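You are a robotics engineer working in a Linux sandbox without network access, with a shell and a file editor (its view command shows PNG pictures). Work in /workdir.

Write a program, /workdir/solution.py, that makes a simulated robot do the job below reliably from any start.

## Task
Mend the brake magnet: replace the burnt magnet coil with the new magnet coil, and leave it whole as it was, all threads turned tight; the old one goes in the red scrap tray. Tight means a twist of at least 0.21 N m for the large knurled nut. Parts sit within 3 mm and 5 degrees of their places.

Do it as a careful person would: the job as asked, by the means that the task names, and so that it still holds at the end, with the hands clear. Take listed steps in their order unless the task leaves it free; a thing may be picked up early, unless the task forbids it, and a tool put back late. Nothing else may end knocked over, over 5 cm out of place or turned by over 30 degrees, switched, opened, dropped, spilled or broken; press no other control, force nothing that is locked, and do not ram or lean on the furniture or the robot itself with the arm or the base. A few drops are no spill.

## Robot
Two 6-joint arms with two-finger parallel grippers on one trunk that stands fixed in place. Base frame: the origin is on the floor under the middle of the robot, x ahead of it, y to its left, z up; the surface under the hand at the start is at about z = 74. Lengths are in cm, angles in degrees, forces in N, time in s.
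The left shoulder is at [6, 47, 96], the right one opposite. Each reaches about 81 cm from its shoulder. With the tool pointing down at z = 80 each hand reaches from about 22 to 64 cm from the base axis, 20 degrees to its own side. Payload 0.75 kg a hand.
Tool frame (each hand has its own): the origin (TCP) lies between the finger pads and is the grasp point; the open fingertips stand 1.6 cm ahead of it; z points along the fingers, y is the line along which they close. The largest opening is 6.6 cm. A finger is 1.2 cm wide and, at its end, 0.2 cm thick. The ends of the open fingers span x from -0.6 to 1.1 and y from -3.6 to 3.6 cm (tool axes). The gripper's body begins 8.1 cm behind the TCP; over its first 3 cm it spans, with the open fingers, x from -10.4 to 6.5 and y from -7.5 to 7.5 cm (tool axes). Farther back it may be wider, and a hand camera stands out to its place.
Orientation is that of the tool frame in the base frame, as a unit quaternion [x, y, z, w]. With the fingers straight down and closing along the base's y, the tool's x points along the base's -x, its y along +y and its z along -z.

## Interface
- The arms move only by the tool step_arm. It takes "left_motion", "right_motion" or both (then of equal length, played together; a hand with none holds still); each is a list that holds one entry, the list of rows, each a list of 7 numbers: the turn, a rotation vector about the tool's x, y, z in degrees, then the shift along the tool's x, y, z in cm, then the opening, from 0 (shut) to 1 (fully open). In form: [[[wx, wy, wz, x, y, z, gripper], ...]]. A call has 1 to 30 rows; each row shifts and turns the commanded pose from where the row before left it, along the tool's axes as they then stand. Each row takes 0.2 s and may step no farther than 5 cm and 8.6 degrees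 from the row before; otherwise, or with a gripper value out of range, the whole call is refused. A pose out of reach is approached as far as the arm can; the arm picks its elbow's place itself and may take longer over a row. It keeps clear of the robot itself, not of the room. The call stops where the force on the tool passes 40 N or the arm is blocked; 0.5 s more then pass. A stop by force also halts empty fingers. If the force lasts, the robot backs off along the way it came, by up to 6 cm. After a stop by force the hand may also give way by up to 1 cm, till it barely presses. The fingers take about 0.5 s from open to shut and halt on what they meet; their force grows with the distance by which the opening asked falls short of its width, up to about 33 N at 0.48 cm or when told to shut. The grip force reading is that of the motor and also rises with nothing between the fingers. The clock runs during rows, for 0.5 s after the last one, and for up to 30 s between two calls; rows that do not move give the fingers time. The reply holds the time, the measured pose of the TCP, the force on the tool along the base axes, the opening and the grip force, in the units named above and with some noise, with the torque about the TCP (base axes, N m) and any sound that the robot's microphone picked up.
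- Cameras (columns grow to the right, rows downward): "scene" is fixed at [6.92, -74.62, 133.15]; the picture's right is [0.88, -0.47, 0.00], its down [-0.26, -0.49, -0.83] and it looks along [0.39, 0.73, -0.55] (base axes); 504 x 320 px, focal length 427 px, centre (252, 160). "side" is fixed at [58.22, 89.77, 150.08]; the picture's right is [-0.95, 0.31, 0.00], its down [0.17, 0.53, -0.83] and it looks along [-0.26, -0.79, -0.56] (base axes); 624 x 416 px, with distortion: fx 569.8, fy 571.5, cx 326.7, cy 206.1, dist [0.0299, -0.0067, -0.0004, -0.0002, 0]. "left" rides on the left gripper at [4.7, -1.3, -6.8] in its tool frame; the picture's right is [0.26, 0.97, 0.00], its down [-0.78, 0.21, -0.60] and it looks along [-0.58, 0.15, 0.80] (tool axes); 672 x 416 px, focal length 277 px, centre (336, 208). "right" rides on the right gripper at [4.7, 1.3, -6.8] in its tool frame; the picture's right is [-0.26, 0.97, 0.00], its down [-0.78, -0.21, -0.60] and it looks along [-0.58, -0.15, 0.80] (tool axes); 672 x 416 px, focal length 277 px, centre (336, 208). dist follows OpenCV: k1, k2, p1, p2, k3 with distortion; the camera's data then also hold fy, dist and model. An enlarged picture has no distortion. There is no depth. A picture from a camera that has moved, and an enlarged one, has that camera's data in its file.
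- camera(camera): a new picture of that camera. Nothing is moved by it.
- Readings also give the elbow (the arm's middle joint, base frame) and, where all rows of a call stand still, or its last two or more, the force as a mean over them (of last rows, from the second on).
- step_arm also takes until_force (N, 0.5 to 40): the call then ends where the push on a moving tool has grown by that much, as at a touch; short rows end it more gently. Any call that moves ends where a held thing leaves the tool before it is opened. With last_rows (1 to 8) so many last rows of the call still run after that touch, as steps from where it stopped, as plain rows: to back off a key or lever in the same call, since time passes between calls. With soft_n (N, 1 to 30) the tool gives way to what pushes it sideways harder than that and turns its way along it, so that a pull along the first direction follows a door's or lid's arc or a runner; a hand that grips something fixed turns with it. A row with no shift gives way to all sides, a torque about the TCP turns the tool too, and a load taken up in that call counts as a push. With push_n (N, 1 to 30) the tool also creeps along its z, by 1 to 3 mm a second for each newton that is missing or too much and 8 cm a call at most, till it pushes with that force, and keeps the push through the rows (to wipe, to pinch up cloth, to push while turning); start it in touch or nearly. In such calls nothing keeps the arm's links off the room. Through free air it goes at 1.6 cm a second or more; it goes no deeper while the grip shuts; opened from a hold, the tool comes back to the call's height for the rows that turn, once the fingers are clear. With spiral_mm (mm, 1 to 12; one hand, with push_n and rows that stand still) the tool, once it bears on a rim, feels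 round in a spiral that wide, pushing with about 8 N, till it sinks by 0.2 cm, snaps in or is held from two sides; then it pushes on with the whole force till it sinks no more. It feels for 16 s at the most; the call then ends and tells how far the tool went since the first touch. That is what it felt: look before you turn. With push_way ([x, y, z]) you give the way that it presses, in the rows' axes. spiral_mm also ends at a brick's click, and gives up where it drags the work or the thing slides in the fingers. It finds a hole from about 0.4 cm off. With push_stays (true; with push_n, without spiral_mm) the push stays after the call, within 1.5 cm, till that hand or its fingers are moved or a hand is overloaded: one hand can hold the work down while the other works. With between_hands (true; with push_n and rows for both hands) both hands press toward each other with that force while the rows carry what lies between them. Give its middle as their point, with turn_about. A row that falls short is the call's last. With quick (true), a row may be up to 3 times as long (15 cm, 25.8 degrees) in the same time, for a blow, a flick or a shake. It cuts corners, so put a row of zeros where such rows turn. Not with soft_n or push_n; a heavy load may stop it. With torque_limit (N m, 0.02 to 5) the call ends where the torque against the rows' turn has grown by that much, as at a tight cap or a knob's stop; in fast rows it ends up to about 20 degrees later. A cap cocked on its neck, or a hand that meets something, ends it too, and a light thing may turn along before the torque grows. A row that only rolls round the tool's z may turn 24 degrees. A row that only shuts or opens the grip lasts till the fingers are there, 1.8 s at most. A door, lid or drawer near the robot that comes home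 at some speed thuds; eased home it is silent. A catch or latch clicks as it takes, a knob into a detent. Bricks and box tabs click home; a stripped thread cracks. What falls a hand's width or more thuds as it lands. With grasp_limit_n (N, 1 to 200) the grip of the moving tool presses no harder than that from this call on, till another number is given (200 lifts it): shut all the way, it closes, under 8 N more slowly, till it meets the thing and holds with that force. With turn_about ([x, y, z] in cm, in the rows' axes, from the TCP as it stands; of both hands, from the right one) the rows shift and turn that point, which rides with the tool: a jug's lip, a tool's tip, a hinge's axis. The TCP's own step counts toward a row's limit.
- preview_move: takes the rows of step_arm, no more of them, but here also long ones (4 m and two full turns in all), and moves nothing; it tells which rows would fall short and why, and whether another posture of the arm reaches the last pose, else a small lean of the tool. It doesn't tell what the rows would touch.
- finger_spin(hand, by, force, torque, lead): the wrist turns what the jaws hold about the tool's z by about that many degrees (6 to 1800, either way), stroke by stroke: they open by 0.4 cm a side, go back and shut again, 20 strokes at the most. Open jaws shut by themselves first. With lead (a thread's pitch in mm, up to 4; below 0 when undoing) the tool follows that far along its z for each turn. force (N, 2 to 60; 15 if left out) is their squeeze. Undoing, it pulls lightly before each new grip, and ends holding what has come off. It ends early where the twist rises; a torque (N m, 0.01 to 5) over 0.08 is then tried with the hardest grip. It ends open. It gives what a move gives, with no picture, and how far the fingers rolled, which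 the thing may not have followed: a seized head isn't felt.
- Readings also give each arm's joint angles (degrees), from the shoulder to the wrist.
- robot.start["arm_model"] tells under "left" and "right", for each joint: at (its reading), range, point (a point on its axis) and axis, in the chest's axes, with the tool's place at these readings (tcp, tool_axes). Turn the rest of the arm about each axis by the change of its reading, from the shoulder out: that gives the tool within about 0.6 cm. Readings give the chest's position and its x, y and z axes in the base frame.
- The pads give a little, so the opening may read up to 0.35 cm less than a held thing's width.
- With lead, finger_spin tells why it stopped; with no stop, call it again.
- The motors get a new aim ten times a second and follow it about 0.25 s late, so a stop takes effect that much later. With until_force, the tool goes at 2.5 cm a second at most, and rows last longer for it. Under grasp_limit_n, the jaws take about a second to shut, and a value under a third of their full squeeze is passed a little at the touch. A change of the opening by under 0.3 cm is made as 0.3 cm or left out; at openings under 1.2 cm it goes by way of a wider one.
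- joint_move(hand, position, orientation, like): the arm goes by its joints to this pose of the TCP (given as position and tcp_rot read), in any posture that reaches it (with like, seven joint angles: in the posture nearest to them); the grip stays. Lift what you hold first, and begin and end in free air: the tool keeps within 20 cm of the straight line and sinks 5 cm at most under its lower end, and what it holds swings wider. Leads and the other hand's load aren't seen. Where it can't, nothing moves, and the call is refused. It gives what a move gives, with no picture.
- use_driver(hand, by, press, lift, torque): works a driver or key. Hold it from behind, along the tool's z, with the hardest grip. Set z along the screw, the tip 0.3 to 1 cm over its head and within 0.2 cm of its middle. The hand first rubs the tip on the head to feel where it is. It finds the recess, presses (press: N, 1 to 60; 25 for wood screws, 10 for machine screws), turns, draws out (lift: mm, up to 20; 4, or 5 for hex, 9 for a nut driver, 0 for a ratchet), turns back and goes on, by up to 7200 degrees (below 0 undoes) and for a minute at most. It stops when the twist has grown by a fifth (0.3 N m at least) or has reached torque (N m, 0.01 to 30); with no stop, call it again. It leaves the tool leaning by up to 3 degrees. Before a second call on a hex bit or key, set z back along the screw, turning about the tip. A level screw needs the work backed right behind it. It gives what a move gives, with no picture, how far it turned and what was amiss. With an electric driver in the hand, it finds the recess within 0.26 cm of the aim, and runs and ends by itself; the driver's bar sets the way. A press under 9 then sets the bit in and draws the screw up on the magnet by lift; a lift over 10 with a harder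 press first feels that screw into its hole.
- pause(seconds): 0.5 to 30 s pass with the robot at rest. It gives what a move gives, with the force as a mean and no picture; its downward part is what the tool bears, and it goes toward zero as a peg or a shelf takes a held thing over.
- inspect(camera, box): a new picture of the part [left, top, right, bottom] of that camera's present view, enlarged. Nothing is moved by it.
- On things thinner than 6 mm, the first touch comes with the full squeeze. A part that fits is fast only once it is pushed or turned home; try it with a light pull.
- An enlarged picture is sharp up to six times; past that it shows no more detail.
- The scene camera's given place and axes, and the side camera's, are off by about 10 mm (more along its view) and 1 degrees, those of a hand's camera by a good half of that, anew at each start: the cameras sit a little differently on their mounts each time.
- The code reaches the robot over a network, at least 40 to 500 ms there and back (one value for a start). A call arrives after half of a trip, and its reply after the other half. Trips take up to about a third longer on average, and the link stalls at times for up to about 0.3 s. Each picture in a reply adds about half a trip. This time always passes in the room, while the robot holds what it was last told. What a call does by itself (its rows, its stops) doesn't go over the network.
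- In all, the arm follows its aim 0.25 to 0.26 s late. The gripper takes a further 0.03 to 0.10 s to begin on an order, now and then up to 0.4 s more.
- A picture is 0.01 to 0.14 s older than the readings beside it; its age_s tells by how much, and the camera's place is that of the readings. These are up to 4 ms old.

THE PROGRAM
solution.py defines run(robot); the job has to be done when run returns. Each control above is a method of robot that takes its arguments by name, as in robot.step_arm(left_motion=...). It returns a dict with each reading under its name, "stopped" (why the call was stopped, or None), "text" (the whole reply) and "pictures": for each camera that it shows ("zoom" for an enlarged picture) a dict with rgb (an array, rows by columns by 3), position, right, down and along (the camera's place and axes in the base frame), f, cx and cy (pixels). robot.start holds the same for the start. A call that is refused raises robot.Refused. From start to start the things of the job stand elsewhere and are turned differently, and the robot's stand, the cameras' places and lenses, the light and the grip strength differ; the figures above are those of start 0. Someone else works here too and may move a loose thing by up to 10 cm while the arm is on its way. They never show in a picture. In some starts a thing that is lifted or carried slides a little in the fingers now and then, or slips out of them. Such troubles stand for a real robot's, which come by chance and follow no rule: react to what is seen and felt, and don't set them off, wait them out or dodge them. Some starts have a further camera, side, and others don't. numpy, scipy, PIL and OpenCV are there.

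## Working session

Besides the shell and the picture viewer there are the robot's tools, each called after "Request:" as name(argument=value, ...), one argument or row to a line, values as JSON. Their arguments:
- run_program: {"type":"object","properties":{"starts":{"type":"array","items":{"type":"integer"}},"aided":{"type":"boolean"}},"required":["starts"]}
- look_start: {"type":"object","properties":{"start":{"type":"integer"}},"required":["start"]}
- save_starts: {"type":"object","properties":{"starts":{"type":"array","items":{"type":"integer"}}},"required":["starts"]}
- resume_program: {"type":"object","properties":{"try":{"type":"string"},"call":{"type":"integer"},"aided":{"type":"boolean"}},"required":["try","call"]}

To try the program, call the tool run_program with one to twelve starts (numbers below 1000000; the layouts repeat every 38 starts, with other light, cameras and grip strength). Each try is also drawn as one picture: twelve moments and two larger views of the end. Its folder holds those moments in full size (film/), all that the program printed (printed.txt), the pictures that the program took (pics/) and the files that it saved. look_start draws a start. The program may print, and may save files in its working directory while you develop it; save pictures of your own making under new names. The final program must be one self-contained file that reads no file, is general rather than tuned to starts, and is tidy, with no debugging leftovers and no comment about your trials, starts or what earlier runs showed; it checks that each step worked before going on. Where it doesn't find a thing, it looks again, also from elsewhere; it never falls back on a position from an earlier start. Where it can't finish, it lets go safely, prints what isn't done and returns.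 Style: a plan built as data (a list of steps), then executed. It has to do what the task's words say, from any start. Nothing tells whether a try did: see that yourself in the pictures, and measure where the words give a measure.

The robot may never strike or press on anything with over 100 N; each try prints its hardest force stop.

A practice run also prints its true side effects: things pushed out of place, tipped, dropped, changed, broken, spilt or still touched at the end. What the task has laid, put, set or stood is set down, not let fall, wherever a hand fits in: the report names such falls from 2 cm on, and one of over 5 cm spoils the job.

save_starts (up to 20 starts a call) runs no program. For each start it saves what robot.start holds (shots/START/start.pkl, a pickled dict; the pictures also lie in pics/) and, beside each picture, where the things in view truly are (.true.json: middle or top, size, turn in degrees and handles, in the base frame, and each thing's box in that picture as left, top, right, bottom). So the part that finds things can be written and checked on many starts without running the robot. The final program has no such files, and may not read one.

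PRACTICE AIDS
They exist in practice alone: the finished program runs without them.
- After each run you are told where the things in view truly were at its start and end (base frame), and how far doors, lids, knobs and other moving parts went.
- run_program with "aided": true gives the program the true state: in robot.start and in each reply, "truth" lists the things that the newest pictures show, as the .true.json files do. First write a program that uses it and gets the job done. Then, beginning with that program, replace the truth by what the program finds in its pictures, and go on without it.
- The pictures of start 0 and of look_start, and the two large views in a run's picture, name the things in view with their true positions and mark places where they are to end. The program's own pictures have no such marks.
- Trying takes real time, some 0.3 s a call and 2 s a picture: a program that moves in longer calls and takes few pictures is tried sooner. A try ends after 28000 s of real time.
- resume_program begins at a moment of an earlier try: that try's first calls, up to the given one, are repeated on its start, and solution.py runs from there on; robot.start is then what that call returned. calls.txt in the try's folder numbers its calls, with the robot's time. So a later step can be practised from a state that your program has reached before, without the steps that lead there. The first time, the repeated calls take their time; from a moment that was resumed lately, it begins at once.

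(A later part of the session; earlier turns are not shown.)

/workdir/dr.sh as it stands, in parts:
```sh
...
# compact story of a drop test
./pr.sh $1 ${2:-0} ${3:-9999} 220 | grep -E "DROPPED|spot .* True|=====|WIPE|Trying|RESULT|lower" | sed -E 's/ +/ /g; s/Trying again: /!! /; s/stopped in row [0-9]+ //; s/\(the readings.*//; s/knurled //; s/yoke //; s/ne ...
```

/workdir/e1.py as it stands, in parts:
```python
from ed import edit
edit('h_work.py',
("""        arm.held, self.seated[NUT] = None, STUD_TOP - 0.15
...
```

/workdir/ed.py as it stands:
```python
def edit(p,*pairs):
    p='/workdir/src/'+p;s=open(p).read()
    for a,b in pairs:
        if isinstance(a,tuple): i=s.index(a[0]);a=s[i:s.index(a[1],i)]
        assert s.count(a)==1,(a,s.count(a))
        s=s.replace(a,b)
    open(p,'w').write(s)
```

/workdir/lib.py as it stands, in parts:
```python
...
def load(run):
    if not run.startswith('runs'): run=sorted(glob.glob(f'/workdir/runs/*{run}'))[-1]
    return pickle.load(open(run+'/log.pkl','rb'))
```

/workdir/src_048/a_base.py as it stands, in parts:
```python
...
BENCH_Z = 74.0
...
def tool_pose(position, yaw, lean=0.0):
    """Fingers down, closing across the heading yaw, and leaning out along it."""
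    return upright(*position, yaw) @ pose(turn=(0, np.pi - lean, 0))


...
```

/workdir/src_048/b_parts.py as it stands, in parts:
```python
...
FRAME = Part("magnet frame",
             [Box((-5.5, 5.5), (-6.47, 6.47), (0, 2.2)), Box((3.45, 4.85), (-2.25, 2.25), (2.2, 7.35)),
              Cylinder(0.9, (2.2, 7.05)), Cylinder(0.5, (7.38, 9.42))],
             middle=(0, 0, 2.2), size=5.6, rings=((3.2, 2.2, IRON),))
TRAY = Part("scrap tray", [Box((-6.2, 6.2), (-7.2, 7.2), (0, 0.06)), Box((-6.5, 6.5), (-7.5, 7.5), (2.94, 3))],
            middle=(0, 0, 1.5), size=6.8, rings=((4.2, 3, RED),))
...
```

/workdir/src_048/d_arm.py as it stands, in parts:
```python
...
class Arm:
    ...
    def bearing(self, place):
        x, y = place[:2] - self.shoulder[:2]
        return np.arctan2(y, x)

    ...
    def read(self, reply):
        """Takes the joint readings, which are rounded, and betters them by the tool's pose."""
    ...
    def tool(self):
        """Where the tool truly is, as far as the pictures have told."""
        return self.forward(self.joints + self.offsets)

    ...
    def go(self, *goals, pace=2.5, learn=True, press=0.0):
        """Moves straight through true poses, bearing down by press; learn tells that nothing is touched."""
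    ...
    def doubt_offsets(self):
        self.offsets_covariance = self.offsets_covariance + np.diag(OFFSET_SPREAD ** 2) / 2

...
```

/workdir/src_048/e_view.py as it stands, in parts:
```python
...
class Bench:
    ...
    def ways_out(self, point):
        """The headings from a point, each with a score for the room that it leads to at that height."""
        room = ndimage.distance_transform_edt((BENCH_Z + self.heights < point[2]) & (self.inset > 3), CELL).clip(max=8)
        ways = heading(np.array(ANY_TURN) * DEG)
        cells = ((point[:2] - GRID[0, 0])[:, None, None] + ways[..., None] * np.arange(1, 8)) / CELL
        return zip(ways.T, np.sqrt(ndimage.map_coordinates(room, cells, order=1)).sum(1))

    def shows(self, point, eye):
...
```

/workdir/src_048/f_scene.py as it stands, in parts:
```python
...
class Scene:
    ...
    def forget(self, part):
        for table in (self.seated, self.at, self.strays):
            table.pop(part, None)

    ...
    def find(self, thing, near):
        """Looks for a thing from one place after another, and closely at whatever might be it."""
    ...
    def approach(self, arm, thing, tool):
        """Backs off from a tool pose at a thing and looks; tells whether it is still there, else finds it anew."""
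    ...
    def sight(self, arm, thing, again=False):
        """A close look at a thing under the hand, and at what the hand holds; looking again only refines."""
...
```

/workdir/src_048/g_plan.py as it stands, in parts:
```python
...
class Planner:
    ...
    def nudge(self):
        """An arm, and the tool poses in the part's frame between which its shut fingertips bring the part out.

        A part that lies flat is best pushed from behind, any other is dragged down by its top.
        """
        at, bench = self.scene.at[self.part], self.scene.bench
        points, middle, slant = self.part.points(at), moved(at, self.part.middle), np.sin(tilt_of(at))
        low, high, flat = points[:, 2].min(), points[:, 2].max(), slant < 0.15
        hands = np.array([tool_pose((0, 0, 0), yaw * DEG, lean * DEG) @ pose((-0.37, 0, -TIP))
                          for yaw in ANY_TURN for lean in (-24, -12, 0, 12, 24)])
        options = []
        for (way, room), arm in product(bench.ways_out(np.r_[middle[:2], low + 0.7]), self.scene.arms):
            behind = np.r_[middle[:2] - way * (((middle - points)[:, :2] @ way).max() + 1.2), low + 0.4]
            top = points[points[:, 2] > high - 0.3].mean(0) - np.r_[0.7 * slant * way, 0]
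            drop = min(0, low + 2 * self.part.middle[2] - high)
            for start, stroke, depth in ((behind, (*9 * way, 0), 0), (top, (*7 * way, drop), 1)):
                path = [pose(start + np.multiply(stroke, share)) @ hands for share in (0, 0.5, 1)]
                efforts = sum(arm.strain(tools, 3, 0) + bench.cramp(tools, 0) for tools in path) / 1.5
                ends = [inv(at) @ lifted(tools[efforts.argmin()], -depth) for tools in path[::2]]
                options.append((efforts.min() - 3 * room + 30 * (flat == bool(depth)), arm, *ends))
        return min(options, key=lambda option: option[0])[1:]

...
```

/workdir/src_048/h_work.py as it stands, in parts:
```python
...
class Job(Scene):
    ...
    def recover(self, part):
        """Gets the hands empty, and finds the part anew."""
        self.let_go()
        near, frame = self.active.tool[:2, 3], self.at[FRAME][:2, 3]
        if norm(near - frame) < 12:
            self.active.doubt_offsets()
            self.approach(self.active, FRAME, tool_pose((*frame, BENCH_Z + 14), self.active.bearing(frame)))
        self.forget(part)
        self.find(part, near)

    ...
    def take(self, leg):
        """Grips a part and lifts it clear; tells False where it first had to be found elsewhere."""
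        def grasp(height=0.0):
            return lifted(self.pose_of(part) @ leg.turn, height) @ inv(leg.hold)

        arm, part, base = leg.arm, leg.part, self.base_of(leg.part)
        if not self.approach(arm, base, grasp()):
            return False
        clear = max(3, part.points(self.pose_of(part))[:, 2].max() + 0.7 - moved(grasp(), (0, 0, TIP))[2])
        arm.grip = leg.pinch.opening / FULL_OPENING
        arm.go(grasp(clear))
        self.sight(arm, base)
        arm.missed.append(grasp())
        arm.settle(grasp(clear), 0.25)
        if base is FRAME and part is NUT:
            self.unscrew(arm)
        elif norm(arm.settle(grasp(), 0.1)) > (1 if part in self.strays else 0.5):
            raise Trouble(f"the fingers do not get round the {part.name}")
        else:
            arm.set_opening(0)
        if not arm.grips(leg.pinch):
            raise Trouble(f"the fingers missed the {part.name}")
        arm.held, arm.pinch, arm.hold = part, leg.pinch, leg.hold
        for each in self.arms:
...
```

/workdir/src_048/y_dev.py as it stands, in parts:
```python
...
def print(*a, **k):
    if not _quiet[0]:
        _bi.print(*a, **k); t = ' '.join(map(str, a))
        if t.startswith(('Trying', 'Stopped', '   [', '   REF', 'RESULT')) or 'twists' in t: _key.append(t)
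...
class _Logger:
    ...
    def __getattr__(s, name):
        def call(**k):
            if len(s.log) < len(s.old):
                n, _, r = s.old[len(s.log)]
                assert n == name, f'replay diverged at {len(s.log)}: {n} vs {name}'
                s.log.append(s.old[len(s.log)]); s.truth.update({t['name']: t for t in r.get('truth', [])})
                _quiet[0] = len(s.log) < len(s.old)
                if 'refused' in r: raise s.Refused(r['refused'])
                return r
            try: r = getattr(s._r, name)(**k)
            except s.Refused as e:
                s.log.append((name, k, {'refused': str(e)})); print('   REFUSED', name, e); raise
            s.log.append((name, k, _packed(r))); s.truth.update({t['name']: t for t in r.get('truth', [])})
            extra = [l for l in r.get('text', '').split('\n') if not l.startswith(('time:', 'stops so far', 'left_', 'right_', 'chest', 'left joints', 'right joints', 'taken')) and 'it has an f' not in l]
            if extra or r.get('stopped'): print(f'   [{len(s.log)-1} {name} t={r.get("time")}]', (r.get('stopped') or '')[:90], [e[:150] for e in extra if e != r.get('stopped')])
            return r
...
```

```bash
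cd /workdir && python3 - <<'E'
from ed import edit
edit('e_view.py',
('''        """The headings from a point, each with a score for the room that it leads to at that height."""''',
 '''        """The headings from a point, how far each goes before the room at that height shrinks, and a score for it."""'''),
('''        return zip(ways.T, np.sqrt(ndimage.map_coordinates(room, cells, order=1)).sum(1))
''','''        rooms = ndimage.map_coordinates(room, cells, order=1)
        free = np.cumprod(rooms > np.maximum.accumulate(rooms, 1) - 0.4, 1)
        return zip(ways.T, free.sum(1), np.sqrt(np.maximum.accumulate(rooms * free, 1)).sum(1))
'''))
edit('g_plan.py',
('''for (way, room), arm in product(''','''for (way, length, room), arm in product('''),
('''            behind = np.r_[middle[:2] - way * (((middle - points)[:, :2] @ way).max() + 1.2), low + 0.4]
''','''            behind = np.r_[middle[:2] - way * (((middle - points)[:, :2] @ way).max() + 1.2), low + 0.4 * (high - low)]
'''),
('''((behind, (*9 * way, 0), 0), (top, (*7 * way, drop), 1))''','''((behind, (*(length + 1.5) * way, 0), 0), (top, (*length * way, drop), 1))'''))
edit('h_work.py',
(('''        near, frame = self.active.tool''','''        self.forget(part)
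        self.find(part, near)'''),
'''        arm, near = self.active, self.active.tool[:2, 3]
        for thing in (FRAME, TRAY):
            place = self.at[thing][:2, 3]
            if norm(near - place) < 12:
                arm.doubt_offsets()
                self.approach(arm, thing, tool_pose((*place, BENCH_Z + 14), arm.bearing(place)))
'''),
('''        if not self.approach(arm, base, grasp()):
            return False
''','''        if not self.approach(arm, base, grasp()):
            if part in self.strays:
                arm.missed.append(grasp())
            return False
'''),
('''        arm.go(grasp(clear))
        self.sight(arm, base)
        arm.missed.append(grasp())
''','''        arm.missed.append(grasp())
        arm.go(grasp(clear))
        self.sight(arm, base)
'''))
E
awk 'length>120{print FILENAME": "FNR}' src/[a-h]*.py; grep -n "DROPPED" -B2 runs/048_start240/printed.txt | head -3 | cut -c1-100; python3 - <<'E'
import pickle
L=pickle.load(open('/workdir/runs/048_start240/log.pkl','rb'))
for i in range(48,57):
    n,k,r=L[i]; print(i,n,[ (len(v[0]),round(v[0][-1][6],2)) for kk,v in k.items() if 'motion' in kk],end='; ')
E
```

```text
13-47@169 comes_off True z 86.40
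14-   [50 step_arm t=177.0]  ['heard: thud, thud']
15:Trying again: DROPPED knurled nut at [ 44.6   32.78]
48 step_arm [(5, 0.0)]; 49 step_arm [(19, 0.0)]; 50 step_arm [(2, 1.0)]; 51 step_arm [(2, 0.0)]; 52 step_arm [(5, 0.0)]; 53 step_arm [(2, 0.26)]; 54 step_arm [(7, 0.26)]; 55 step_arm [(13, 1.0)]; 56 camera []; 
```

```bash
cd /workdir && python3 - <<'E'
from ed import edit
edit('h_work.py',
('''        if not self.approach(arm, base, grasp()):
            if part in self.strays:
                arm.missed.append(grasp())
''','''        planned = grasp()
        if not self.approach(arm, base, planned):
            if part in self.strays:
                arm.missed.append(planned)
'''))
s=open('/workdir/src/y_dev.py').read()
s=s.replace("            try: r = getattr(s._r, name)(**k)\n","            if len(s.log) > globals().get('LIMIT', 600): raise RuntimeError('call limit')\n            try: r = getattr(s._r, name)(**k)\n")
open('/workdir/src/y_dev.py','w').write(s)
E
(cat exp/drop.py; echo "TESTS = [(NUT, BENCH, 't')]; RESUME = ('048_start240', 54); LIMIT = 230") | sed 's/DROP\[0\] = target(kind == .t. and part not in job.seated)/DROP[0] = target(kind == "t")/' > exp/x49.py; ./build.sh exp/x49.py
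```

```text
(no output)
```

Request:
resume_program(
  try="048_start240",
  call=54,
  aided=true,
)

```text
start 240: the program ran to its end; ended at 464 s after 99 calls; force stops 2, the hardest at 41 N; side effects: none; picture: runs/049_start240/film.png
truly, at the start (base frame, cm): brake magnet frame middle [32.4, 14.4, 78.7], turned -67.0 degrees; new magnet coil middle [44.8, -15.7, 76.5], turned -159.0 degrees; yoke plate middle [33.8, 15.0, 81.8], turned -67.0 degrees; large knurled nut middle [32.4, 14.4, 83.4], turned -67.0 degrees; burnt magnet coil middle [32.4, 14.4, 78.7], turned -67.0 degrees; scrap top [39.5, 37.0, 74.4], turned -90.0 degrees; red scrap tray middle [39.5, 37.0, 75.5], turned -90.0 degrees; leaflet middle [60.6, 16.8, 87.3], turned -85.0 degrees; tied wire hank middle [62.6, 54.0, 74.6], turned -110.0 degrees
truly, at the end (base frame, cm): brake magnet frame middle [32.4, 14.4, 78.7], turned -67.0 degrees; new magnet coil middle [44.8, -15.7, 76.5], turned -159.0 degrees; yoke plate middle [33.7, 14.9, 81.8], turned -69.0 degrees; large knurled nut middle [28.9, 26.9, 75.0], turned -82.0 degrees; burnt magnet coil middle [32.4, 14.4, 78.7], turned -67.0 degrees; scrap top [39.1, 37.6, 74.4], turned -89.0 degrees; red scrap tray middle [39.1, 37.6, 75.5], turned -89.0 degrees; leaflet middle [60.6, 16.8, 87.3], turned -85.0 degrees; tied wire hank middle [62.6, 54.0, 74.6], turned -110.0 degrees; magnet wire reel middle [63.5, -36.0, 79.8], turned 0.0 degrees
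                                                                                                                                                                                                                                                                                                                                                                                                                                                                                                                                                                                                                                                                                                                                                                                                                                                                                                                                                                                                                                                                                                                                                                                                                                                                                                                                                                                                                                                                                                                                                                                                                                                                                                                                                                                                                                                                                                                                                                                                                                                                                                                                                                                                                                                                                                                                                                                                   
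   [114 step_arm t=375.8] row 2 (left hand): the force on the tool passed its limit at 40
Trying again: row 2 (left hand): the force on the tool passed its limit at 40 N (the read
RESULT k137
```

```bash
cd /workdir; grep -v "^[ .]*$" runs/049_start240/printed.txt | grep -E "tray|next_leg|nudge|spot knurled nut . True|Trying|RESULT" | sed -e 's/knurled nut/nut/g; s/next_leg =====//; s/STRAY //; s/z axis.*//; s/  */ /g' | cut -c1-105 | head -30
```

```text
56@216 confirm scrap tray l True m0.92/0.92/489 [ 39.93 37.37 75.5 ] y-0.3 t0 T[39.3, 37.4, 75.5] -90.0 0
59@220 spot nut l True m0.83/0.83/167 [ 40.71 42.26 75.78] y178.3 t177 True T[40.4, 42.5, 75.4] 80.0 180
59@220 nut > bench left pinch 2 lean 128 turn 90 efforts 16.2 46.3 tilt 102 [ 35.5 53.5]
64@241 spot nut l True m0.80/0.80/171 [ 40.54 42.25 75.38] y6.4 t178 True T[40.4, 42.5, 75.4] 80.0 180
64@241 nut > bench left pinch 2 lean -142 turn 120 efforts 17.2 54.5 tilt 102 [ 35.5 53.5]
Trying again: stopped in row 3 (left hand): the force on the tool passed its limit at 41 N (the readings 
74@272 confirm scrap tray l True m0.94/0.94/429 [ 39.83 37.58 75.5 ] y0.3 t0 T[39.1, 37.6, 75.5] -89.0 0
77@274 spot nut l True m0.84/0.84/151 [ 40.63 42.58 75.7 ] y-94.6 t177 True T[40.2, 42.6, 75.4] 81.0 180
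77@274 nut > bench left pinch 2 lean 135 turn -150 efforts 26.5 82.2 tilt 102 [ 43. 23.5]
83@299 spot nut l True m0.87/0.87/171 [ 40.6 42.6 75.63] y-4.8 t177 True T[40.2, 42.6, 75.4] 81.0 180
83@299 nut > bench left pinch 2 lean -142 turn 60 efforts 28.7 85.9 tilt 102 [ 43. 23.5]
83@299 nudge WIPE nut left from [ 43.02 44. 75.68] to [ 38.26 41.25 75.68] 
94@332 spot nut l True m0.78/0.78/172 [ 37.07 39.84 75.49] y144.9 t179 True T[36.8, 39.8, 75.4] 111.0 180
94@332 nut > bench left pinch 1 lean -150 turn -45 efforts 34.6 88.8 tilt 102 [ 43. 23.5]
Trying again: stopped in row 2 (left hand): the force on the tool passed its limit at 40 N (the readings 
129@397 spot nut l True m0.82/0.82/128 [ 43.14 23.06 75.58] y94.2 t61 False T[42.6, 23.0, 75.4] 164.0 61
132@412 spot nut l True m0.72/0.72/118 [ 43.04 23.32 75.58] y93.2 t61 False T[42.6, 23.0, 75.4] 164.0 61
132@412 nut > bench left pinch 2 lean 38 turn 180 efforts 17.8 10.8 tilt 12 [ 29. 26.5]
153@463 spot nut l True m0.91/0.91/108 [ 29.27 26.84 75.27] y1.1 t0 T[28.9, 26.9, 75.0] -82.0 0
RESULT k137
Trying again: row 2 (left hand): the force on the tool passed its limit at 40 N (the read
RESULT k137
```

```bash
cd /workdir && python3 - <<'E'
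from ed import edit
edit('h_work.py',('''        """Gets the hands empty, and finds the part anew."""''','''        """Gets the hands empty, checks on what stands near by, and finds the part anew."""'''))
E
diff src_043/g_plan.py src/g_plan.py | grep '^>' | cut -c3-; ./build.sh final && cp solution.py final_050.py && rm -rf src_050 && cp -r src src_050 && python3 - <<'E'
import ast,re,collections
s=open('/workdir/solution.py').read()
t=ast.parse(s)
names=set()
for n in ast.walk(t):
    if isinstance(n,(ast.FunctionDef,ast.ClassDef)): names.add(n.name)
    elif isinstance(n,ast.Name) and isinstance(n.ctx,ast.Store): names.add(n.id)
    elif isinstance(n,ast.Attribute) and isinstance(n.ctx,ast.Store): names.add(n.attr)
    elif isinstance(n,ast.arg): names.add(n.arg)
    elif isinstance(n,ast.alias): names.add(n.asname or n.name)
c=collections.Counter(re.findall(r'\w+',s))
print([n for n in names if c[n]<2], max(map(len,s.split('\n'))), len(s.split('\n')))
E
```

```text
TILT_EFFORTS = {0: 0, 12: 5, 24: 10, 78: 36, 90: 34, 102: 36}  # of leaving a part to right itself, or on its side
    effort: float
    spot: tuple = None  # x and y on the bench, if that is the place
    @cache
    def landings(self, arm, spot):
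        """The poses in which the part may be left at a spot on the bench, and the effort that each leaves to do."""
        def lying(tilt):
            return upright(*spot, BENCH_Z) @ spins(ANY_TURN) @ self.part.resting(tilt)

        def taking_again(tilt):
            """A part on its side has to face so that a hand can lean toward its top."""
            holds = [pinch.hold(yaw, lean * DEG) for yaw in (0, np.pi) for lean in (-60, 60)]
            efforts = np.min([self.efforts(arm, pinch, hold, lying(90 * np.sign(tilt)), BENCH) for hold in holds], 0)
            return (abs(tilt) > 45) * efforts.clip(max=30)

        pinch = self.part.pinches[0]
        tilts = {side * tilt for tilt in TILT_EFFORTS for side in (-1, 1) if tilt < 45 or self.part.round}
        return (np.concatenate([lying(tilt) for tilt in tilts]),
                np.concatenate([TILT_EFFORTS[abs(tilt)] + taking_again(tilt) for tilt in tilts]))

            poses, extra = self.landings(arm, spot)
        if self.source is FRAME and efforts.min() > 1.5 * BARRED:
        return Leg(arm, self.part, *grip, self.taking(arm, *grip)[1], efforts.min(), *destination)
    def cornered(self, leg):
        """Whether the part lies too badly for its best leg; a plate flat on the bench needs room on both sides."""
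        return misses > 2 or self.taking(leg.arm, leg.pinch, leg.hold)[0] > most or leg.effort > 1.5 * BARRED
        for (way, length, room), arm in product(bench.ways_out(np.r_[middle[:2], low + 0.7]), self.scene.arms):
            behind = np.r_[middle[:2] - way * (((middle - points)[:, :2] @ way).max() + 1.2), low + 0.4 * (high - low)]
            for start, stroke, depth in ((behind, (*(length + 1.5) * way, 0), 0), (top, (*length * way, drop), 1)):
            if stray or seated or norm(leg.spot - self.scene.at[self.part][:2, 3]) > 3:
['run'] 120 1647
```

Request:
run_program(
  starts=[1012,1013,1014,1015,1016,1017,1018,1019,1020,1021,1022,1023],
)

```text
start 1012: the program ran to its end; ended at 508 s after 257 calls; force stops 0; side effects: none; picture: runs/050_start1012/film.png
truly, at the start (base frame, cm): brake magnet frame middle [42.8, 3.1, 78.7], turned -84.0 degrees; new magnet coil middle [55.1, -10.9, 76.5], turned -132.0 degrees; yoke plate middle [44.3, 3.2, 81.8], turned -84.0 degrees; large knurled nut middle [42.8, 3.1, 83.4], turned -84.0 degrees; burnt magnet coil middle [42.8, 3.1, 78.7], turned -84.0 degrees; scrap top [49.5, 27.0, 74.4], turned -90.0 degrees; red scrap tray middle [49.5, 27.0, 75.5], turned -90.0 degrees; leaflet middle [71.1, -1.0, 87.3], turned -89.0 degrees
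truly, at the end (base frame, cm): brake magnet frame middle [42.8, 3.1, 78.7], turned -84.0 degrees; new magnet coil middle [42.9, 3.1, 78.7], turned -36.0 degrees; yoke plate middle [44.4, 3.2, 81.8], turned -84.0 degrees; large knurled nut middle [42.8, 3.1, 83.4], turned -165.0 degrees; burnt magnet coil middle [49.9, 27.0, 76.9], turned -95.0 degrees; scrap top [49.5, 27.0, 74.4], turned -90.0 degrees; red scrap tray middle [49.5, 27.0, 75.5], turned -90.0 degrees
Done: look over the bench
Done: take off the nut
Done: take off the yoke plate
Done: put the burnt coil in the scrap tray
Trying again: the new coil is not where it was
Done: fit the new coil
Done: refit the yoke plate
The nut holds against 0.40 N m
Done: screw the nut on tight
Done: take the hands clear

start 1013: the program ran to its end; ended at 557 s after 269 calls; force stops 0; side effects: none; picture: runs/050_start1013/film.png
truly, at the start (base frame, cm): brake magnet frame middle [47.1, 9.4, 78.7], turned -69.0 degrees; new magnet coil middle [52.0, -7.2, 76.5], turned 126.0 degrees; yoke plate middle [48.5, 10.0, 81.8], turned -69.0 degrees; large knurled nut middle [47.1, 9.4, 83.4], turned -69.0 degrees; burnt magnet coil middle [47.1, 9.4, 78.7], turned -69.0 degrees; scrap top [44.5, 32.0, 74.4], turned -90.0 degrees; red scrap tray middle [44.5, 32.0, 75.5], turned -90.0 degrees
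truly, at the end (base frame, cm): brake magnet frame middle [47.1, 9.4, 78.7], turned -69.0 degrees; new magnet coil middle [47.0, 9.4, 78.7], turned 164.0 degrees; yoke plate middle [48.5, 9.9, 81.8], turned -69.0 degrees; large knurled nut middle [47.1, 9.4, 83.4], turned 130.0 degrees; burnt magnet coil middle [44.7, 31.9, 76.9], turned -80.0 degrees; scrap top [44.5, 32.0, 74.4], turned -90.0 degrees; red scrap tray middle [44.5, 32.0, 75.5], turned -90.0 degrees
Done: look over the bench
Trying again: stopped in row 4 (left hand): the held thing left the tool
Trying again: stopped in row 8 (left hand): the held thing left the tool
Done: take off the nut
Done: take off the yoke plate
Done: put the burnt coil in the scrap tray
Done: fit the new coil
Done: refit the yoke plate
The nut holds against 0.37 N m
Done: screw the nut on tight
Done: take the hands clear

start 1014: the program ran to its end; ended at 491 s after 228 calls; force stops 0; side effects: none; picture: runs/050_start1014/film.png
truly, at the start (base frame, cm): brake magnet frame middle [34.8, -13.0, 78.7], turned -125.0 degrees; new magnet coil middle [33.3, -34.0, 76.5], turned -2.0 degrees; yoke plate middle [36.1, -13.9, 81.8], turned -125.0 degrees; large knurled nut middle [34.8, -13.0, 83.4], turned -125.0 degrees; burnt magnet coil middle [34.8, -13.0, 78.7], turned -125.0 degrees; scrap top [39.5, 17.0, 74.4], turned -90.0 degrees; red scrap tray middle [39.5, 17.0, 75.5], turned -90.0 degrees; leaflet middle [58.9, -1.5, 87.3], turned -94.0 degrees
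truly, at the end (base frame, cm): brake magnet frame middle [34.8, -13.0, 78.7], turned -125.0 degrees; new magnet coil middle [34.8, -13.0, 78.7], turned -43.0 degrees; yoke plate middle [36.1, -13.8, 81.8], turned -126.0 degrees; large knurled nut middle [34.8, -13.0, 83.4], turned 114.0 degrees; burnt magnet coil middle [39.6, 16.8, 76.9], turned -39.0 degrees; scrap top [39.5, 17.0, 74.4], turned -90.0 degrees; red scrap tray middle [39.5, 17.0, 75.5], turned -90.0 degrees
Done: look over the bench
Done: take off the nut
Done: take off the yoke plate
Done: put the burnt coil in the scrap tray
Done: fit the new coil
Done: refit the yoke plate
The nut holds against 0.52 N m
Done: screw the nut on tight
Done: take the hands clear

start 1015: the program ran to its end; ended at 539 s after 227 calls; force stops 0; side effects: none; picture: runs/050_start1015/film.png
truly, at the start (base frame, cm): brake magnet frame middle [43.9, 8.0, 78.7], turned -114.0 degrees; new magnet coil middle [49.5, -16.3, 76.5], turned -150.0 degrees; yoke plate middle [45.3, 7.4, 81.8], turned -114.0 degrees; large knurled nut middle [43.9, 8.0, 83.4], turned -114.0 degrees; burnt magnet coil middle [43.9, 8.0, 78.7], turned -114.0 degrees; scrap top [49.5, 32.0, 74.4], turned -90.0 degrees; leaflet middle [68.3, 3.0, 87.3], turned -89.0 degrees; red scrap tray middle [49.5, 32.0, 75.5], turned -90.0 degrees
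truly, at the end (base frame, cm): brake magnet frame middle [43.9, 8.0, 78.7], turned -114.0 degrees; new magnet coil middle [43.9, 8.0, 78.7], turned -99.0 degrees; yoke plate middle [45.3, 7.4, 81.8], turned -114.0 degrees; large knurled nut middle [43.9, 8.0, 83.4], turned 169.0 degrees; burnt magnet coil middle [49.9, 32.0, 76.9], turned -80.0 degrees; scrap top [49.5, 32.0, 74.4], turned -90.0 degrees; red scrap tray middle [49.5, 32.0, 75.5], turned -90.0 degrees
Done: look over the bench
Done: take off the nut
Done: take off the yoke plate
Done: put the burnt coil in the scrap tray
Done: fit the new coil
Done: refit the yoke plate
The nut holds against 0.36 N m
Done: screw the nut on tight
Done: take the hands clear

start 1016: the program ran to its end; ended at 579 s after 261 calls; force stops 0; side effects: none; picture: runs/050_start1016/film.png
truly, at the start (base frame, cm): brake magnet frame middle [50.7, 10.4, 78.7], turned -53.0 degrees; new magnet coil middle [56.4, -26.8, 76.5], turned 100.0 degrees; yoke plate middle [51.9, 11.3, 81.8], turned -53.0 degrees; large knurled nut middle [50.7, 10.4, 83.4], turned -53.0 degrees; burnt magnet coil middle [50.7, 10.4, 78.7], turned -53.0 degrees; scrap top [49.5, 32.0, 74.4], turned -90.0 degrees; red scrap tray middle [49.5, 32.0, 75.5], turned -90.0 degrees
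truly, at the end (base frame, cm): brake magnet frame middle [50.7, 10.4, 78.7], turned -53.0 degrees; new magnet coil middle [50.7, 10.3, 78.7], turned -128.0 degrees; yoke plate middle [51.9, 11.2, 81.8], turned -53.0 degrees; large knurled nut middle [50.7, 10.4, 83.4], turned -131.0 degrees; burnt magnet coil middle [49.3, 31.9, 76.9], turned -80.0 degrees; scrap top [49.5, 32.0, 74.4], turned -90.0 degrees; red scrap tray middle [49.5, 32.0, 75.5], turned -90.0 degrees
Done: look over the bench
Done: take off the nut
Done: take off the yoke plate
Done: put the burnt coil in the scrap tray
Done: fit the new coil
Done: refit the yoke plate
The nut holds against 0.29 N m
Done: screw the nut on tight
Done: take the hands clear

start 1017: the program ran to its end; ended at 568 s after 240 calls; force stops 0; side effects: none; picture: runs/050_start1017/film.png
truly, at the start (base frame, cm): brake magnet frame middle [38.1, 7.5, 78.7], turned -42.0 degrees; new magnet coil middle [54.8, -27.7, 76.5], turned -84.0 degrees; yoke plate middle [39.2, 8.7, 81.8], turned -42.0 degrees; large knurled nut middle [38.1, 7.5, 83.4], turned -42.0 degrees; burnt magnet coil middle [38.1, 7.5, 78.7], turned -42.0 degrees; scrap top [44.5, 27.0, 74.4], turned -90.0 degrees; leaflet middle [64.5, 4.8, 87.3], turned -84.0 degrees; red scrap tray middle [44.5, 27.0, 75.5], turned -90.0 degrees
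truly, at the end (base frame, cm): brake magnet frame middle [38.1, 7.5, 78.7], turned -42.0 degrees; new magnet coil middle [38.1, 7.5, 78.7], turned -60.0 degrees; yoke plate middle [39.1, 8.6, 81.8], turned -42.0 degrees; large knurled nut middle [38.1, 7.5, 83.4], turned -156.0 degrees; burnt magnet coil middle [44.4, 27.1, 76.9], turned 5.0 degrees; scrap top [44.5, 27.0, 74.4], turned -90.0 degrees; red scrap tray middle [44.5, 27.0, 75.5], turned -90.0 degrees
Done: look over the bench
Done: take off the nut
Done: take off the yoke plate
Done: put the burnt coil in the scrap tray
Done: fit the new coil
Done: refit the yoke plate
Trying again: stopped in row 5 (left hand): the held thing left the tool
The nut holds against 0.42 N m
Done: screw the nut on tight
Done: take the hands clear

start 1018: the program ran to its end; ended at 471 s after 240 calls; force stops 0; side effects: none; picture: runs/050_start1018/film.png
truly, at the start (base frame, cm): brake magnet frame middle [43.1, -10.7, 78.7], turned -126.0 degrees; new magnet coil middle [57.2, -17.6, 76.5], turned 34.0 degrees; yoke plate middle [44.3, -11.6, 81.8], turned -126.0 degrees; large knurled nut middle [43.1, -10.7, 83.4], turned -126.0 degrees; burnt magnet coil middle [43.1, -10.7, 78.7], turned -126.0 degrees; scrap top [49.5, 17.0, 74.4], turned -90.0 degrees; red scrap tray middle [49.5, 17.0, 75.5], turned -90.0 degrees; leaflet middle [72.9, -10.0, 87.3], turned -90.0 degrees
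truly, at the end (base frame, cm): brake magnet frame middle [43.1, -10.7, 78.7], turned -126.0 degrees; new magnet coil middle [43.1, -10.7, 78.7], turned -22.0 degrees; yoke plate middle [44.3, -11.7, 81.8], turned -126.0 degrees; large knurled nut middle [43.1, -10.7, 83.4], turned 163.0 degrees; burnt magnet coil middle [49.4, 16.9, 76.9], turned -23.0 degrees; scrap top [49.5, 17.0, 74.4], turned -90.0 degrees; red scrap tray middle [49.5, 17.0, 75.5], turned -90.0 degrees
Done: look over the bench
Done: take off the nut
Done: take off the yoke plate
Done: put the burnt coil in the scrap tray
Done: fit the new coil
Done: refit the yoke plate
The nut holds against 0.38 N m
Done: screw the nut on tight
Done: take the hands clear

start 1019: the program ran to its end; ended at 454 s after 217 calls; force stops 0; side effects: none; picture: runs/050_start1019/film.png
truly, at the start (base frame, cm): brake magnet frame middle [37.5, -10.5, 78.7], turned -88.0 degrees; new magnet coil middle [35.5, -35.2, 76.5], turned -151.0 degrees; yoke plate middle [39.0, -10.4, 81.8], turned -88.0 degrees; large knurled nut middle [37.5, -10.5, 83.4], turned -88.0 degrees; burnt magnet coil middle [37.5, -10.5, 78.7], turned -88.0 degrees; scrap top [34.5, 22.0, 74.4], turned -90.0 degrees; red scrap tray middle [34.5, 22.0, 75.5], turned -90.0 degrees; leaflet middle [56.8, -17.0, 87.3], turned -90.0 degrees
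truly, at the end (base frame, cm): brake magnet frame middle [37.5, -10.5, 78.7], turned -88.0 degrees; new magnet coil middle [37.5, -10.5, 78.7], turned -153.0 degrees; yoke plate middle [38.9, -10.4, 81.8], turned -88.0 degrees; large knurled nut middle [37.5, -10.5, 83.4], turned -105.0 degrees; burnt magnet coil middle [35.5, 23.0, 76.9], turned 0.0 degrees; scrap top [34.5, 22.0, 74.4], turned -90.0 degrees; red scrap tray middle [34.5, 22.0, 75.5], turned -90.0 degrees; leaflet middle [56.8, -17.0, 87.3], turned -90.0 degrees; magnet wire reel middle [58.5, -51.0, 79.8], turned 0.0 degrees
Done: look over the bench
Done: take off the nut
Done: take off the yoke plate
Done: put the burnt coil in the scrap tray
Done: fit the new coil
Done: refit the yoke plate
Trying again: the knurled nut is not where it was
The nut holds against 0.39 N m
Done: screw the nut on tight
Done: take the hands clear

start 1020: the program ran to its end; ended at 415 s after 193 calls; force stops 0; side effects: none; picture: runs/050_start1020/film.png
truly, at the start (base frame, cm): brake magnet frame middle [33.7, 6.5, 78.7], turned -49.0 degrees; new magnet coil middle [35.9, -12.8, 76.5], turned 97.0 degrees; yoke plate middle [34.9, 7.6, 81.8], turned -49.0 degrees; large knurled nut middle [33.7, 6.5, 83.4], turned -49.0 degrees; burnt magnet coil middle [33.7, 6.5, 78.7], turned -49.0 degrees; scrap top [39.5, 32.0, 74.4], turned -90.0 degrees; leaflet middle [53.8, 1.4, 87.3], turned -89.0 degrees; red scrap tray middle [39.5, 32.0, 75.5], turned -90.0 degrees
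truly, at the end (base frame, cm): brake magnet frame middle [33.7, 6.5, 78.7], turned -49.0 degrees; new magnet coil middle [33.7, 6.6, 78.7], turned 79.0 degrees; yoke plate middle [34.8, 7.6, 81.8], turned -49.0 degrees; large knurled nut middle [33.7, 6.5, 83.4], turned 153.0 degrees; burnt magnet coil middle [39.5, 32.0, 76.9], turned 35.0 degrees; scrap top [39.5, 32.0, 74.4], turned -90.0 degrees; red scrap tray middle [39.5, 32.0, 75.5], turned -90.0 degrees
Done: look over the bench
Done: take off the nut
Done: take off the yoke plate
Done: put the burnt coil in the scrap tray
Done: fit the new coil
Done: refit the yoke plate
The nut holds against 0.41 N m
Done: screw the nut on tight
Done: take the hands clear

start 1021: the program ran to its end; ended at 481 s after 209 calls; force stops 0; side effects: none; picture: runs/050_start1021/film.png
truly, at the start (base frame, cm): brake magnet frame middle [35.4, 1.3, 78.7], turned -62.0 degrees; new magnet coil middle [37.0, -30.0, 76.5], turned 32.0 degrees; yoke plate middle [36.7, 2.0, 81.8], turned -62.0 degrees; large knurled nut middle [35.4, 1.3, 83.4], turned -62.0 degrees; burnt magnet coil middle [35.4, 1.3, 78.7], turned -62.0 degrees; scrap top [39.5, 22.0, 74.4], turned -90.0 degrees; red scrap tray middle [39.5, 22.0, 75.5], turned -90.0 degrees; leaflet middle [57.4, -13.1, 87.3], turned -83.0 degrees
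truly, at the end (base frame, cm): brake magnet frame middle [35.3, 1.3, 78.7], turned -61.0 degrees; new magnet coil middle [35.3, 1.3, 78.7], turned 57.0 degrees; yoke plate middle [36.6, 2.1, 81.8], turned -61.0 degrees; large knurled nut middle [35.3, 1.3, 83.4], turned -132.0 degrees; burnt magnet coil middle [39.6, 21.8, 76.9], turned -110.0 degrees; scrap top [39.5, 22.0, 74.4], turned -90.0 degrees; red scrap tray middle [39.5, 22.0, 75.5], turned -90.0 degrees; leaflet middle [57.4, -13.1, 87.3], turned -83.0 degrees
Done: look over the bench
Done: take off the nut
Done: take off the yoke plate
Done: put the burnt coil in the scrap tray
Done: fit the new coil
Done: refit the yoke plate
The nut holds against 0.47 N m
Done: screw the nut on tight
Done: take the hands clear

start 1022: the program ran to its end; ended at 486 s after 218 calls; force stops 0; side effects: none; picture: runs/050_start1022/film.png
truly, at the start (base frame, cm): brake magnet frame middle [39.2, -13.5, 78.7], turned -89.0 degrees; new magnet coil middle [50.5, -12.5, 76.5], turned -146.0 degrees; yoke plate middle [40.8, -13.5, 81.8], turned -89.0 degrees; large knurled nut middle [39.2, -13.5, 83.4], turned -89.0 degrees; burnt magnet coil middle [39.2, -13.5, 78.7], turned -89.0 degrees; scrap top [44.5, 12.0, 74.4], turned -90.0 degrees; red scrap tray middle [44.5, 12.0, 75.5], turned -90.0 degrees
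truly, at the end (base frame, cm): brake magnet frame middle [39.2, -13.5, 78.7], turned -89.0 degrees; new magnet coil middle [39.2, -13.4, 78.7], turned -169.0 degrees; yoke plate middle [40.8, -13.4, 81.8], turned -89.0 degrees; large knurled nut middle [39.2, -13.5, 83.4], turned 25.0 degrees; burnt magnet coil middle [44.3, 11.9, 76.9], turned -40.0 degrees; red scrap tray middle [44.5, 12.0, 75.5], turned -90.0 degrees
Done: look over the bench
Done: take off the nut
Done: take off the yoke plate
Done: put the burnt coil in the scrap tray
Done: fit the new coil
Trying again: stopped in row 1 (right hand): the held thing left the tool
Done: refit the yoke plate
The nut holds against 0.37 N m
Done: screw the nut on tight
Done: take the hands clear

start 1023: the program ran to its end; ended at 526 s after 247 calls; force stops 0; side effects: none; picture: runs/050_start1023/film.png
truly, at the start (base frame, cm): brake magnet frame middle [47.1, -4.1, 78.7], turned -128.0 degrees; new magnet coil middle [53.6, -32.0, 76.5], turned -70.0 degrees; yoke plate middle [48.3, -5.1, 81.8], turned -128.0 degrees; large knurled nut middle [47.1, -4.1, 83.4], turned -128.0 degrees; burnt magnet coil middle [47.1, -4.1, 78.7], turned -128.0 degrees; scrap top [49.5, 17.0, 74.4], turned -90.0 degrees; red scrap tray middle [49.5, 17.0, 75.5], turned -90.0 degrees
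truly, at the end (base frame, cm): brake magnet frame middle [47.1, -4.1, 78.7], turned -128.0 degrees; new magnet coil middle [47.1, -4.1, 78.7], turned -67.0 degrees; yoke plate middle [48.4, -5.1, 81.8], turned -129.0 degrees; large knurled nut middle [47.1, -4.1, 83.4], turned 127.0 degrees; burnt magnet coil middle [49.8, 17.0, 76.9], turned -25.0 degrees; scrap top [49.5, 17.0, 74.4], turned -90.0 degrees; red scrap tray middle [49.5, 17.0, 75.5], turned -90.0 degrees
Done: look over the bench
Done: take off the nut
Done: take off the yoke plate
Done: put the burnt coil in the scrap tray
Done: fit the new coil
Done: refit the yoke plate
The nut holds against 0.42 N m
Done: screw the nut on tight
Done: take the hands clear
```

```bash
cd /workdir && cmp solution.py final_050.py && echo same && wc -l solution.py && ls runs | tail -15
```

```text
same
1646 solution.py
048_start243
048_start263
049_start240
050_start1012
050_start1013
050_start1014
050_start1015
050_start1016
050_start1017
050_start1018
050_start1019
050_start1020
050_start1021
050_start1022
050_start1023
```

View /workdir/runs/050_start1013/film.png

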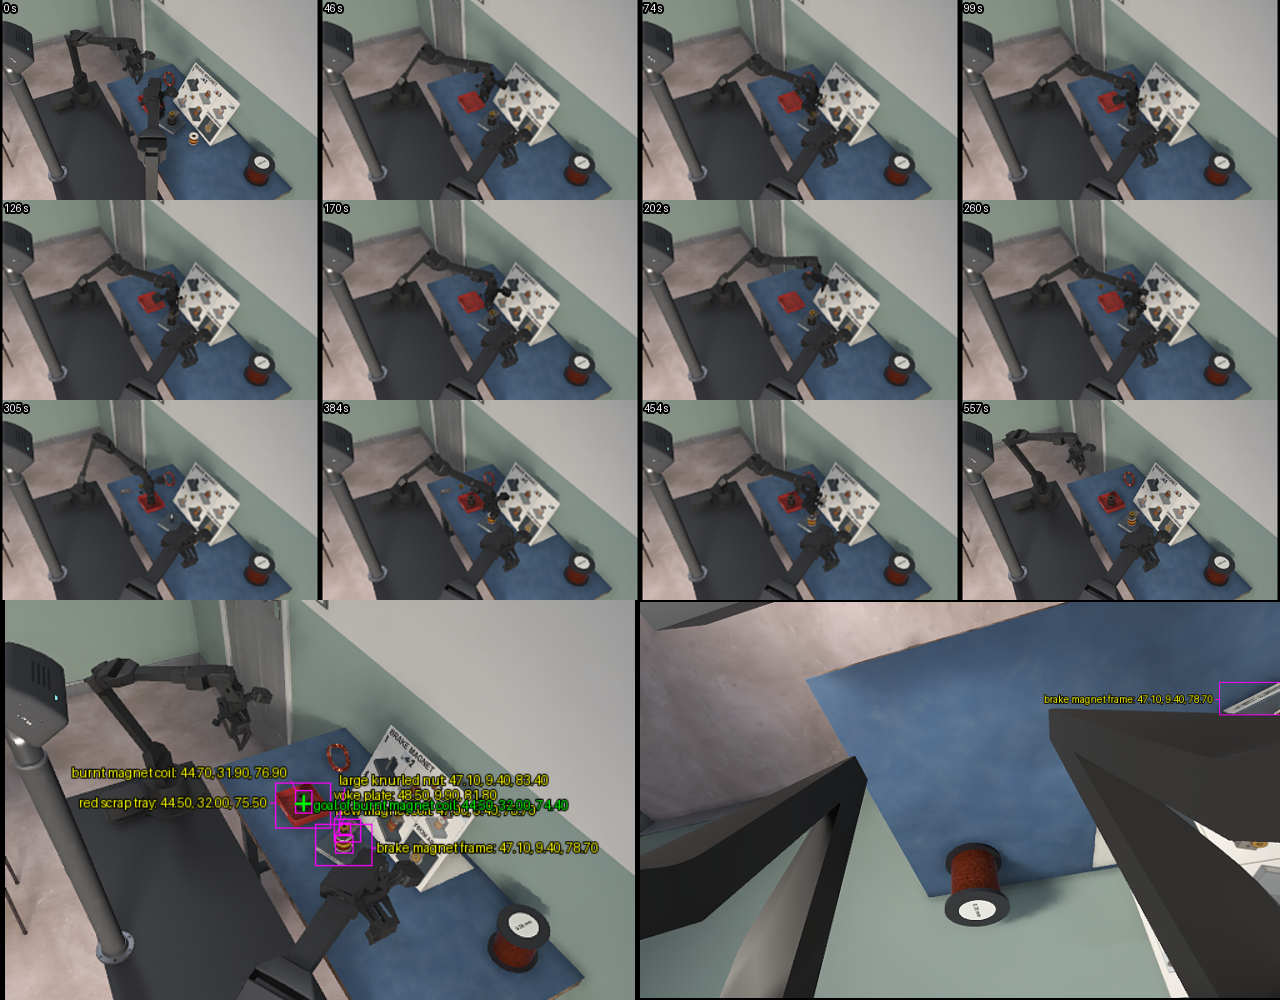

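```bash
cd /workdir && cat runs/050_start1013/printed.txt; ls runs/050_start1013; sed -n 1,140p solution.py
```

```text
Done: look over the bench
Trying again: stopped in row 4 (left hand): the held thing left the tool
Trying again: stopped in row 8 (left hand): the held thing left the tool
Done: take off the nut
Done: take off the yoke plate
Done: put the burnt coil in the scrap tray
Done: fit the new coil
Done: refit the yoke plate
The nut holds against 0.37 N m
Done: screw the nut on tight
Done: take the hands clear
calls.txt
film
film.png
pics
printed.txt
solution.py
"""Mend the brake magnet: nut off, yoke plate off, coils swapped, plate and nut back on.

The arm's readings are a few degrees off, so every grasp and every fit is steered by the hand
camera: edge models of the parts are fitted to its pictures, which also calibrates the arm.
Lengths are in cm and angles in radians unless a name or a call says degrees.
"""
from contextlib import suppress
from dataclasses import dataclass, replace
from functools import cache
from itertools import accumulate, combinations, compress, cycle, islice, product

import cv2
import numpy as np
from numpy.linalg import inv, norm
from scipy import ndimage
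from scipy.optimize import lsq_linear
from scipy.spatial.transform import Rotation

DEG = np.pi / 180
BENCH_Z = 74.0
FULL_OPENING = 6.6
TIP = 1.6  # the fingertips stand this far ahead of the TCP


class Trouble(Exception):
    """A step could not be done, or its check failed; it is worth another try."""


class Missing(Exception):
    """A thing could not be found from anywhere."""


# ---------------------------------------------------------------- geometry

def pose(position=(0, 0, 0), turn=(0, 0, 0)):
    """A 4 x 4 pose from a position and a rotation vector or matrix."""
    m = np.eye(4)
    turn = np.array(turn, float)
    m[:3, :3] = turn if turn.ndim == 2 else cv2.Rodrigues(turn)[0]
    m[:3, 3] = position
    return m


def upright(x, y, z, yaw=0.0):
    return pose((x, y, z), (0, 0, yaw))


def spun(m, angle):
    return m @ pose(turn=(0, 0, angle))


def lifted(m, height):
    return pose((0, 0, height)) @ m


def axes_pose(position, columns):
    u, _, v = np.linalg.svd(np.array(columns, float).T)
    return pose(position, u @ v)


def moved(m, points):
    return np.asarray(points, float) @ m[:3, :3].T + m[:3, 3]


def turn_of(m):
    return Rotation.from_matrix(m[:3, :3]).as_rotvec()


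def yaw_of(m):
    return np.arctan2(m[1, 0], m[0, 0])


def tilt_of(m):
    return np.arccos(np.clip(m[2, 2], -1, 1))


def heading(angle):
    return np.array([np.cos(angle), np.sin(angle)])


def tool_pose(position, yaw, lean=0.0):
    """Fingers down, closing across the heading yaw, and leaning out along it."""
    return upright(*position, yaw) @ pose(turn=(0, np.pi - lean, 0))


def half_leaning(tool):
    """The tool turned about halfway toward pointing straight down."""
    return pose(tool[:3, 3], pose(turn=np.cross(tool[:3, 2], (0, 0, -0.55)))[:3, :3] @ tool[:3, :3])


# ---------------------------------------------------------------- shapes of the parts

class Box:
    def __init__(self, x, y, z):
        self.low, self.high = np.array([x, y, z], float).T
        pairs = combinations(product(x, y, z), 2)
        self.edges = [line(a, b) for a, b in pairs if np.count_nonzero(np.subtract(a, b)) == 1]

    def outline(self, eye):
        return self.edges

    def span(self, start, way):
        """Where rays enter and leave the body."""
        a, b = (self.low + 0.02 - start) / way, (self.high - 0.02 - start) / way
        return np.minimum(a, b).max(1), np.maximum(a, b).min(1)


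class Cylinder:
    def __init__(self, radius, z):
        self.radius, self.z = radius, z
        self.rims = [circle(radius, height) for height in z]

    def outline(self, eye):
        yield from self.rims
        distance = norm(eye[:2])
        if distance > self.radius:
            for side in (-1, 1):
                foot = self.radius * heading(np.arctan2(eye[1], eye[0]) + side * np.arccos(self.radius / distance))
                yield line([*foot, self.z[0]], [*foot, self.z[1]])

    def span(self, start, way):
        off = start[:, :2]
        a, b = (way[:, :2] ** 2).sum(1), (off * way[:, :2]).sum(1)
        root = np.sqrt(b * b - a * ((off ** 2).sum(1) - (self.radius - 0.02) ** 2))
        ends = (np.add(self.z, (0.02, -0.02))[:, None] - start[:, 2]) / way[:, 2]
        return np.maximum((-b - root) / a, ends.min(0)), np.minimum((root - b) / a, ends.max(0))


class Marks:
    """Edges that hide nothing, such as the rim of a bore."""

    def __init__(self, *curves):
        self.curves = curves

    def outline(self, eye):
        return self.curves

    def span(self, start, way):
        return np.ones(len(start)), np.zeros(len(start))
```

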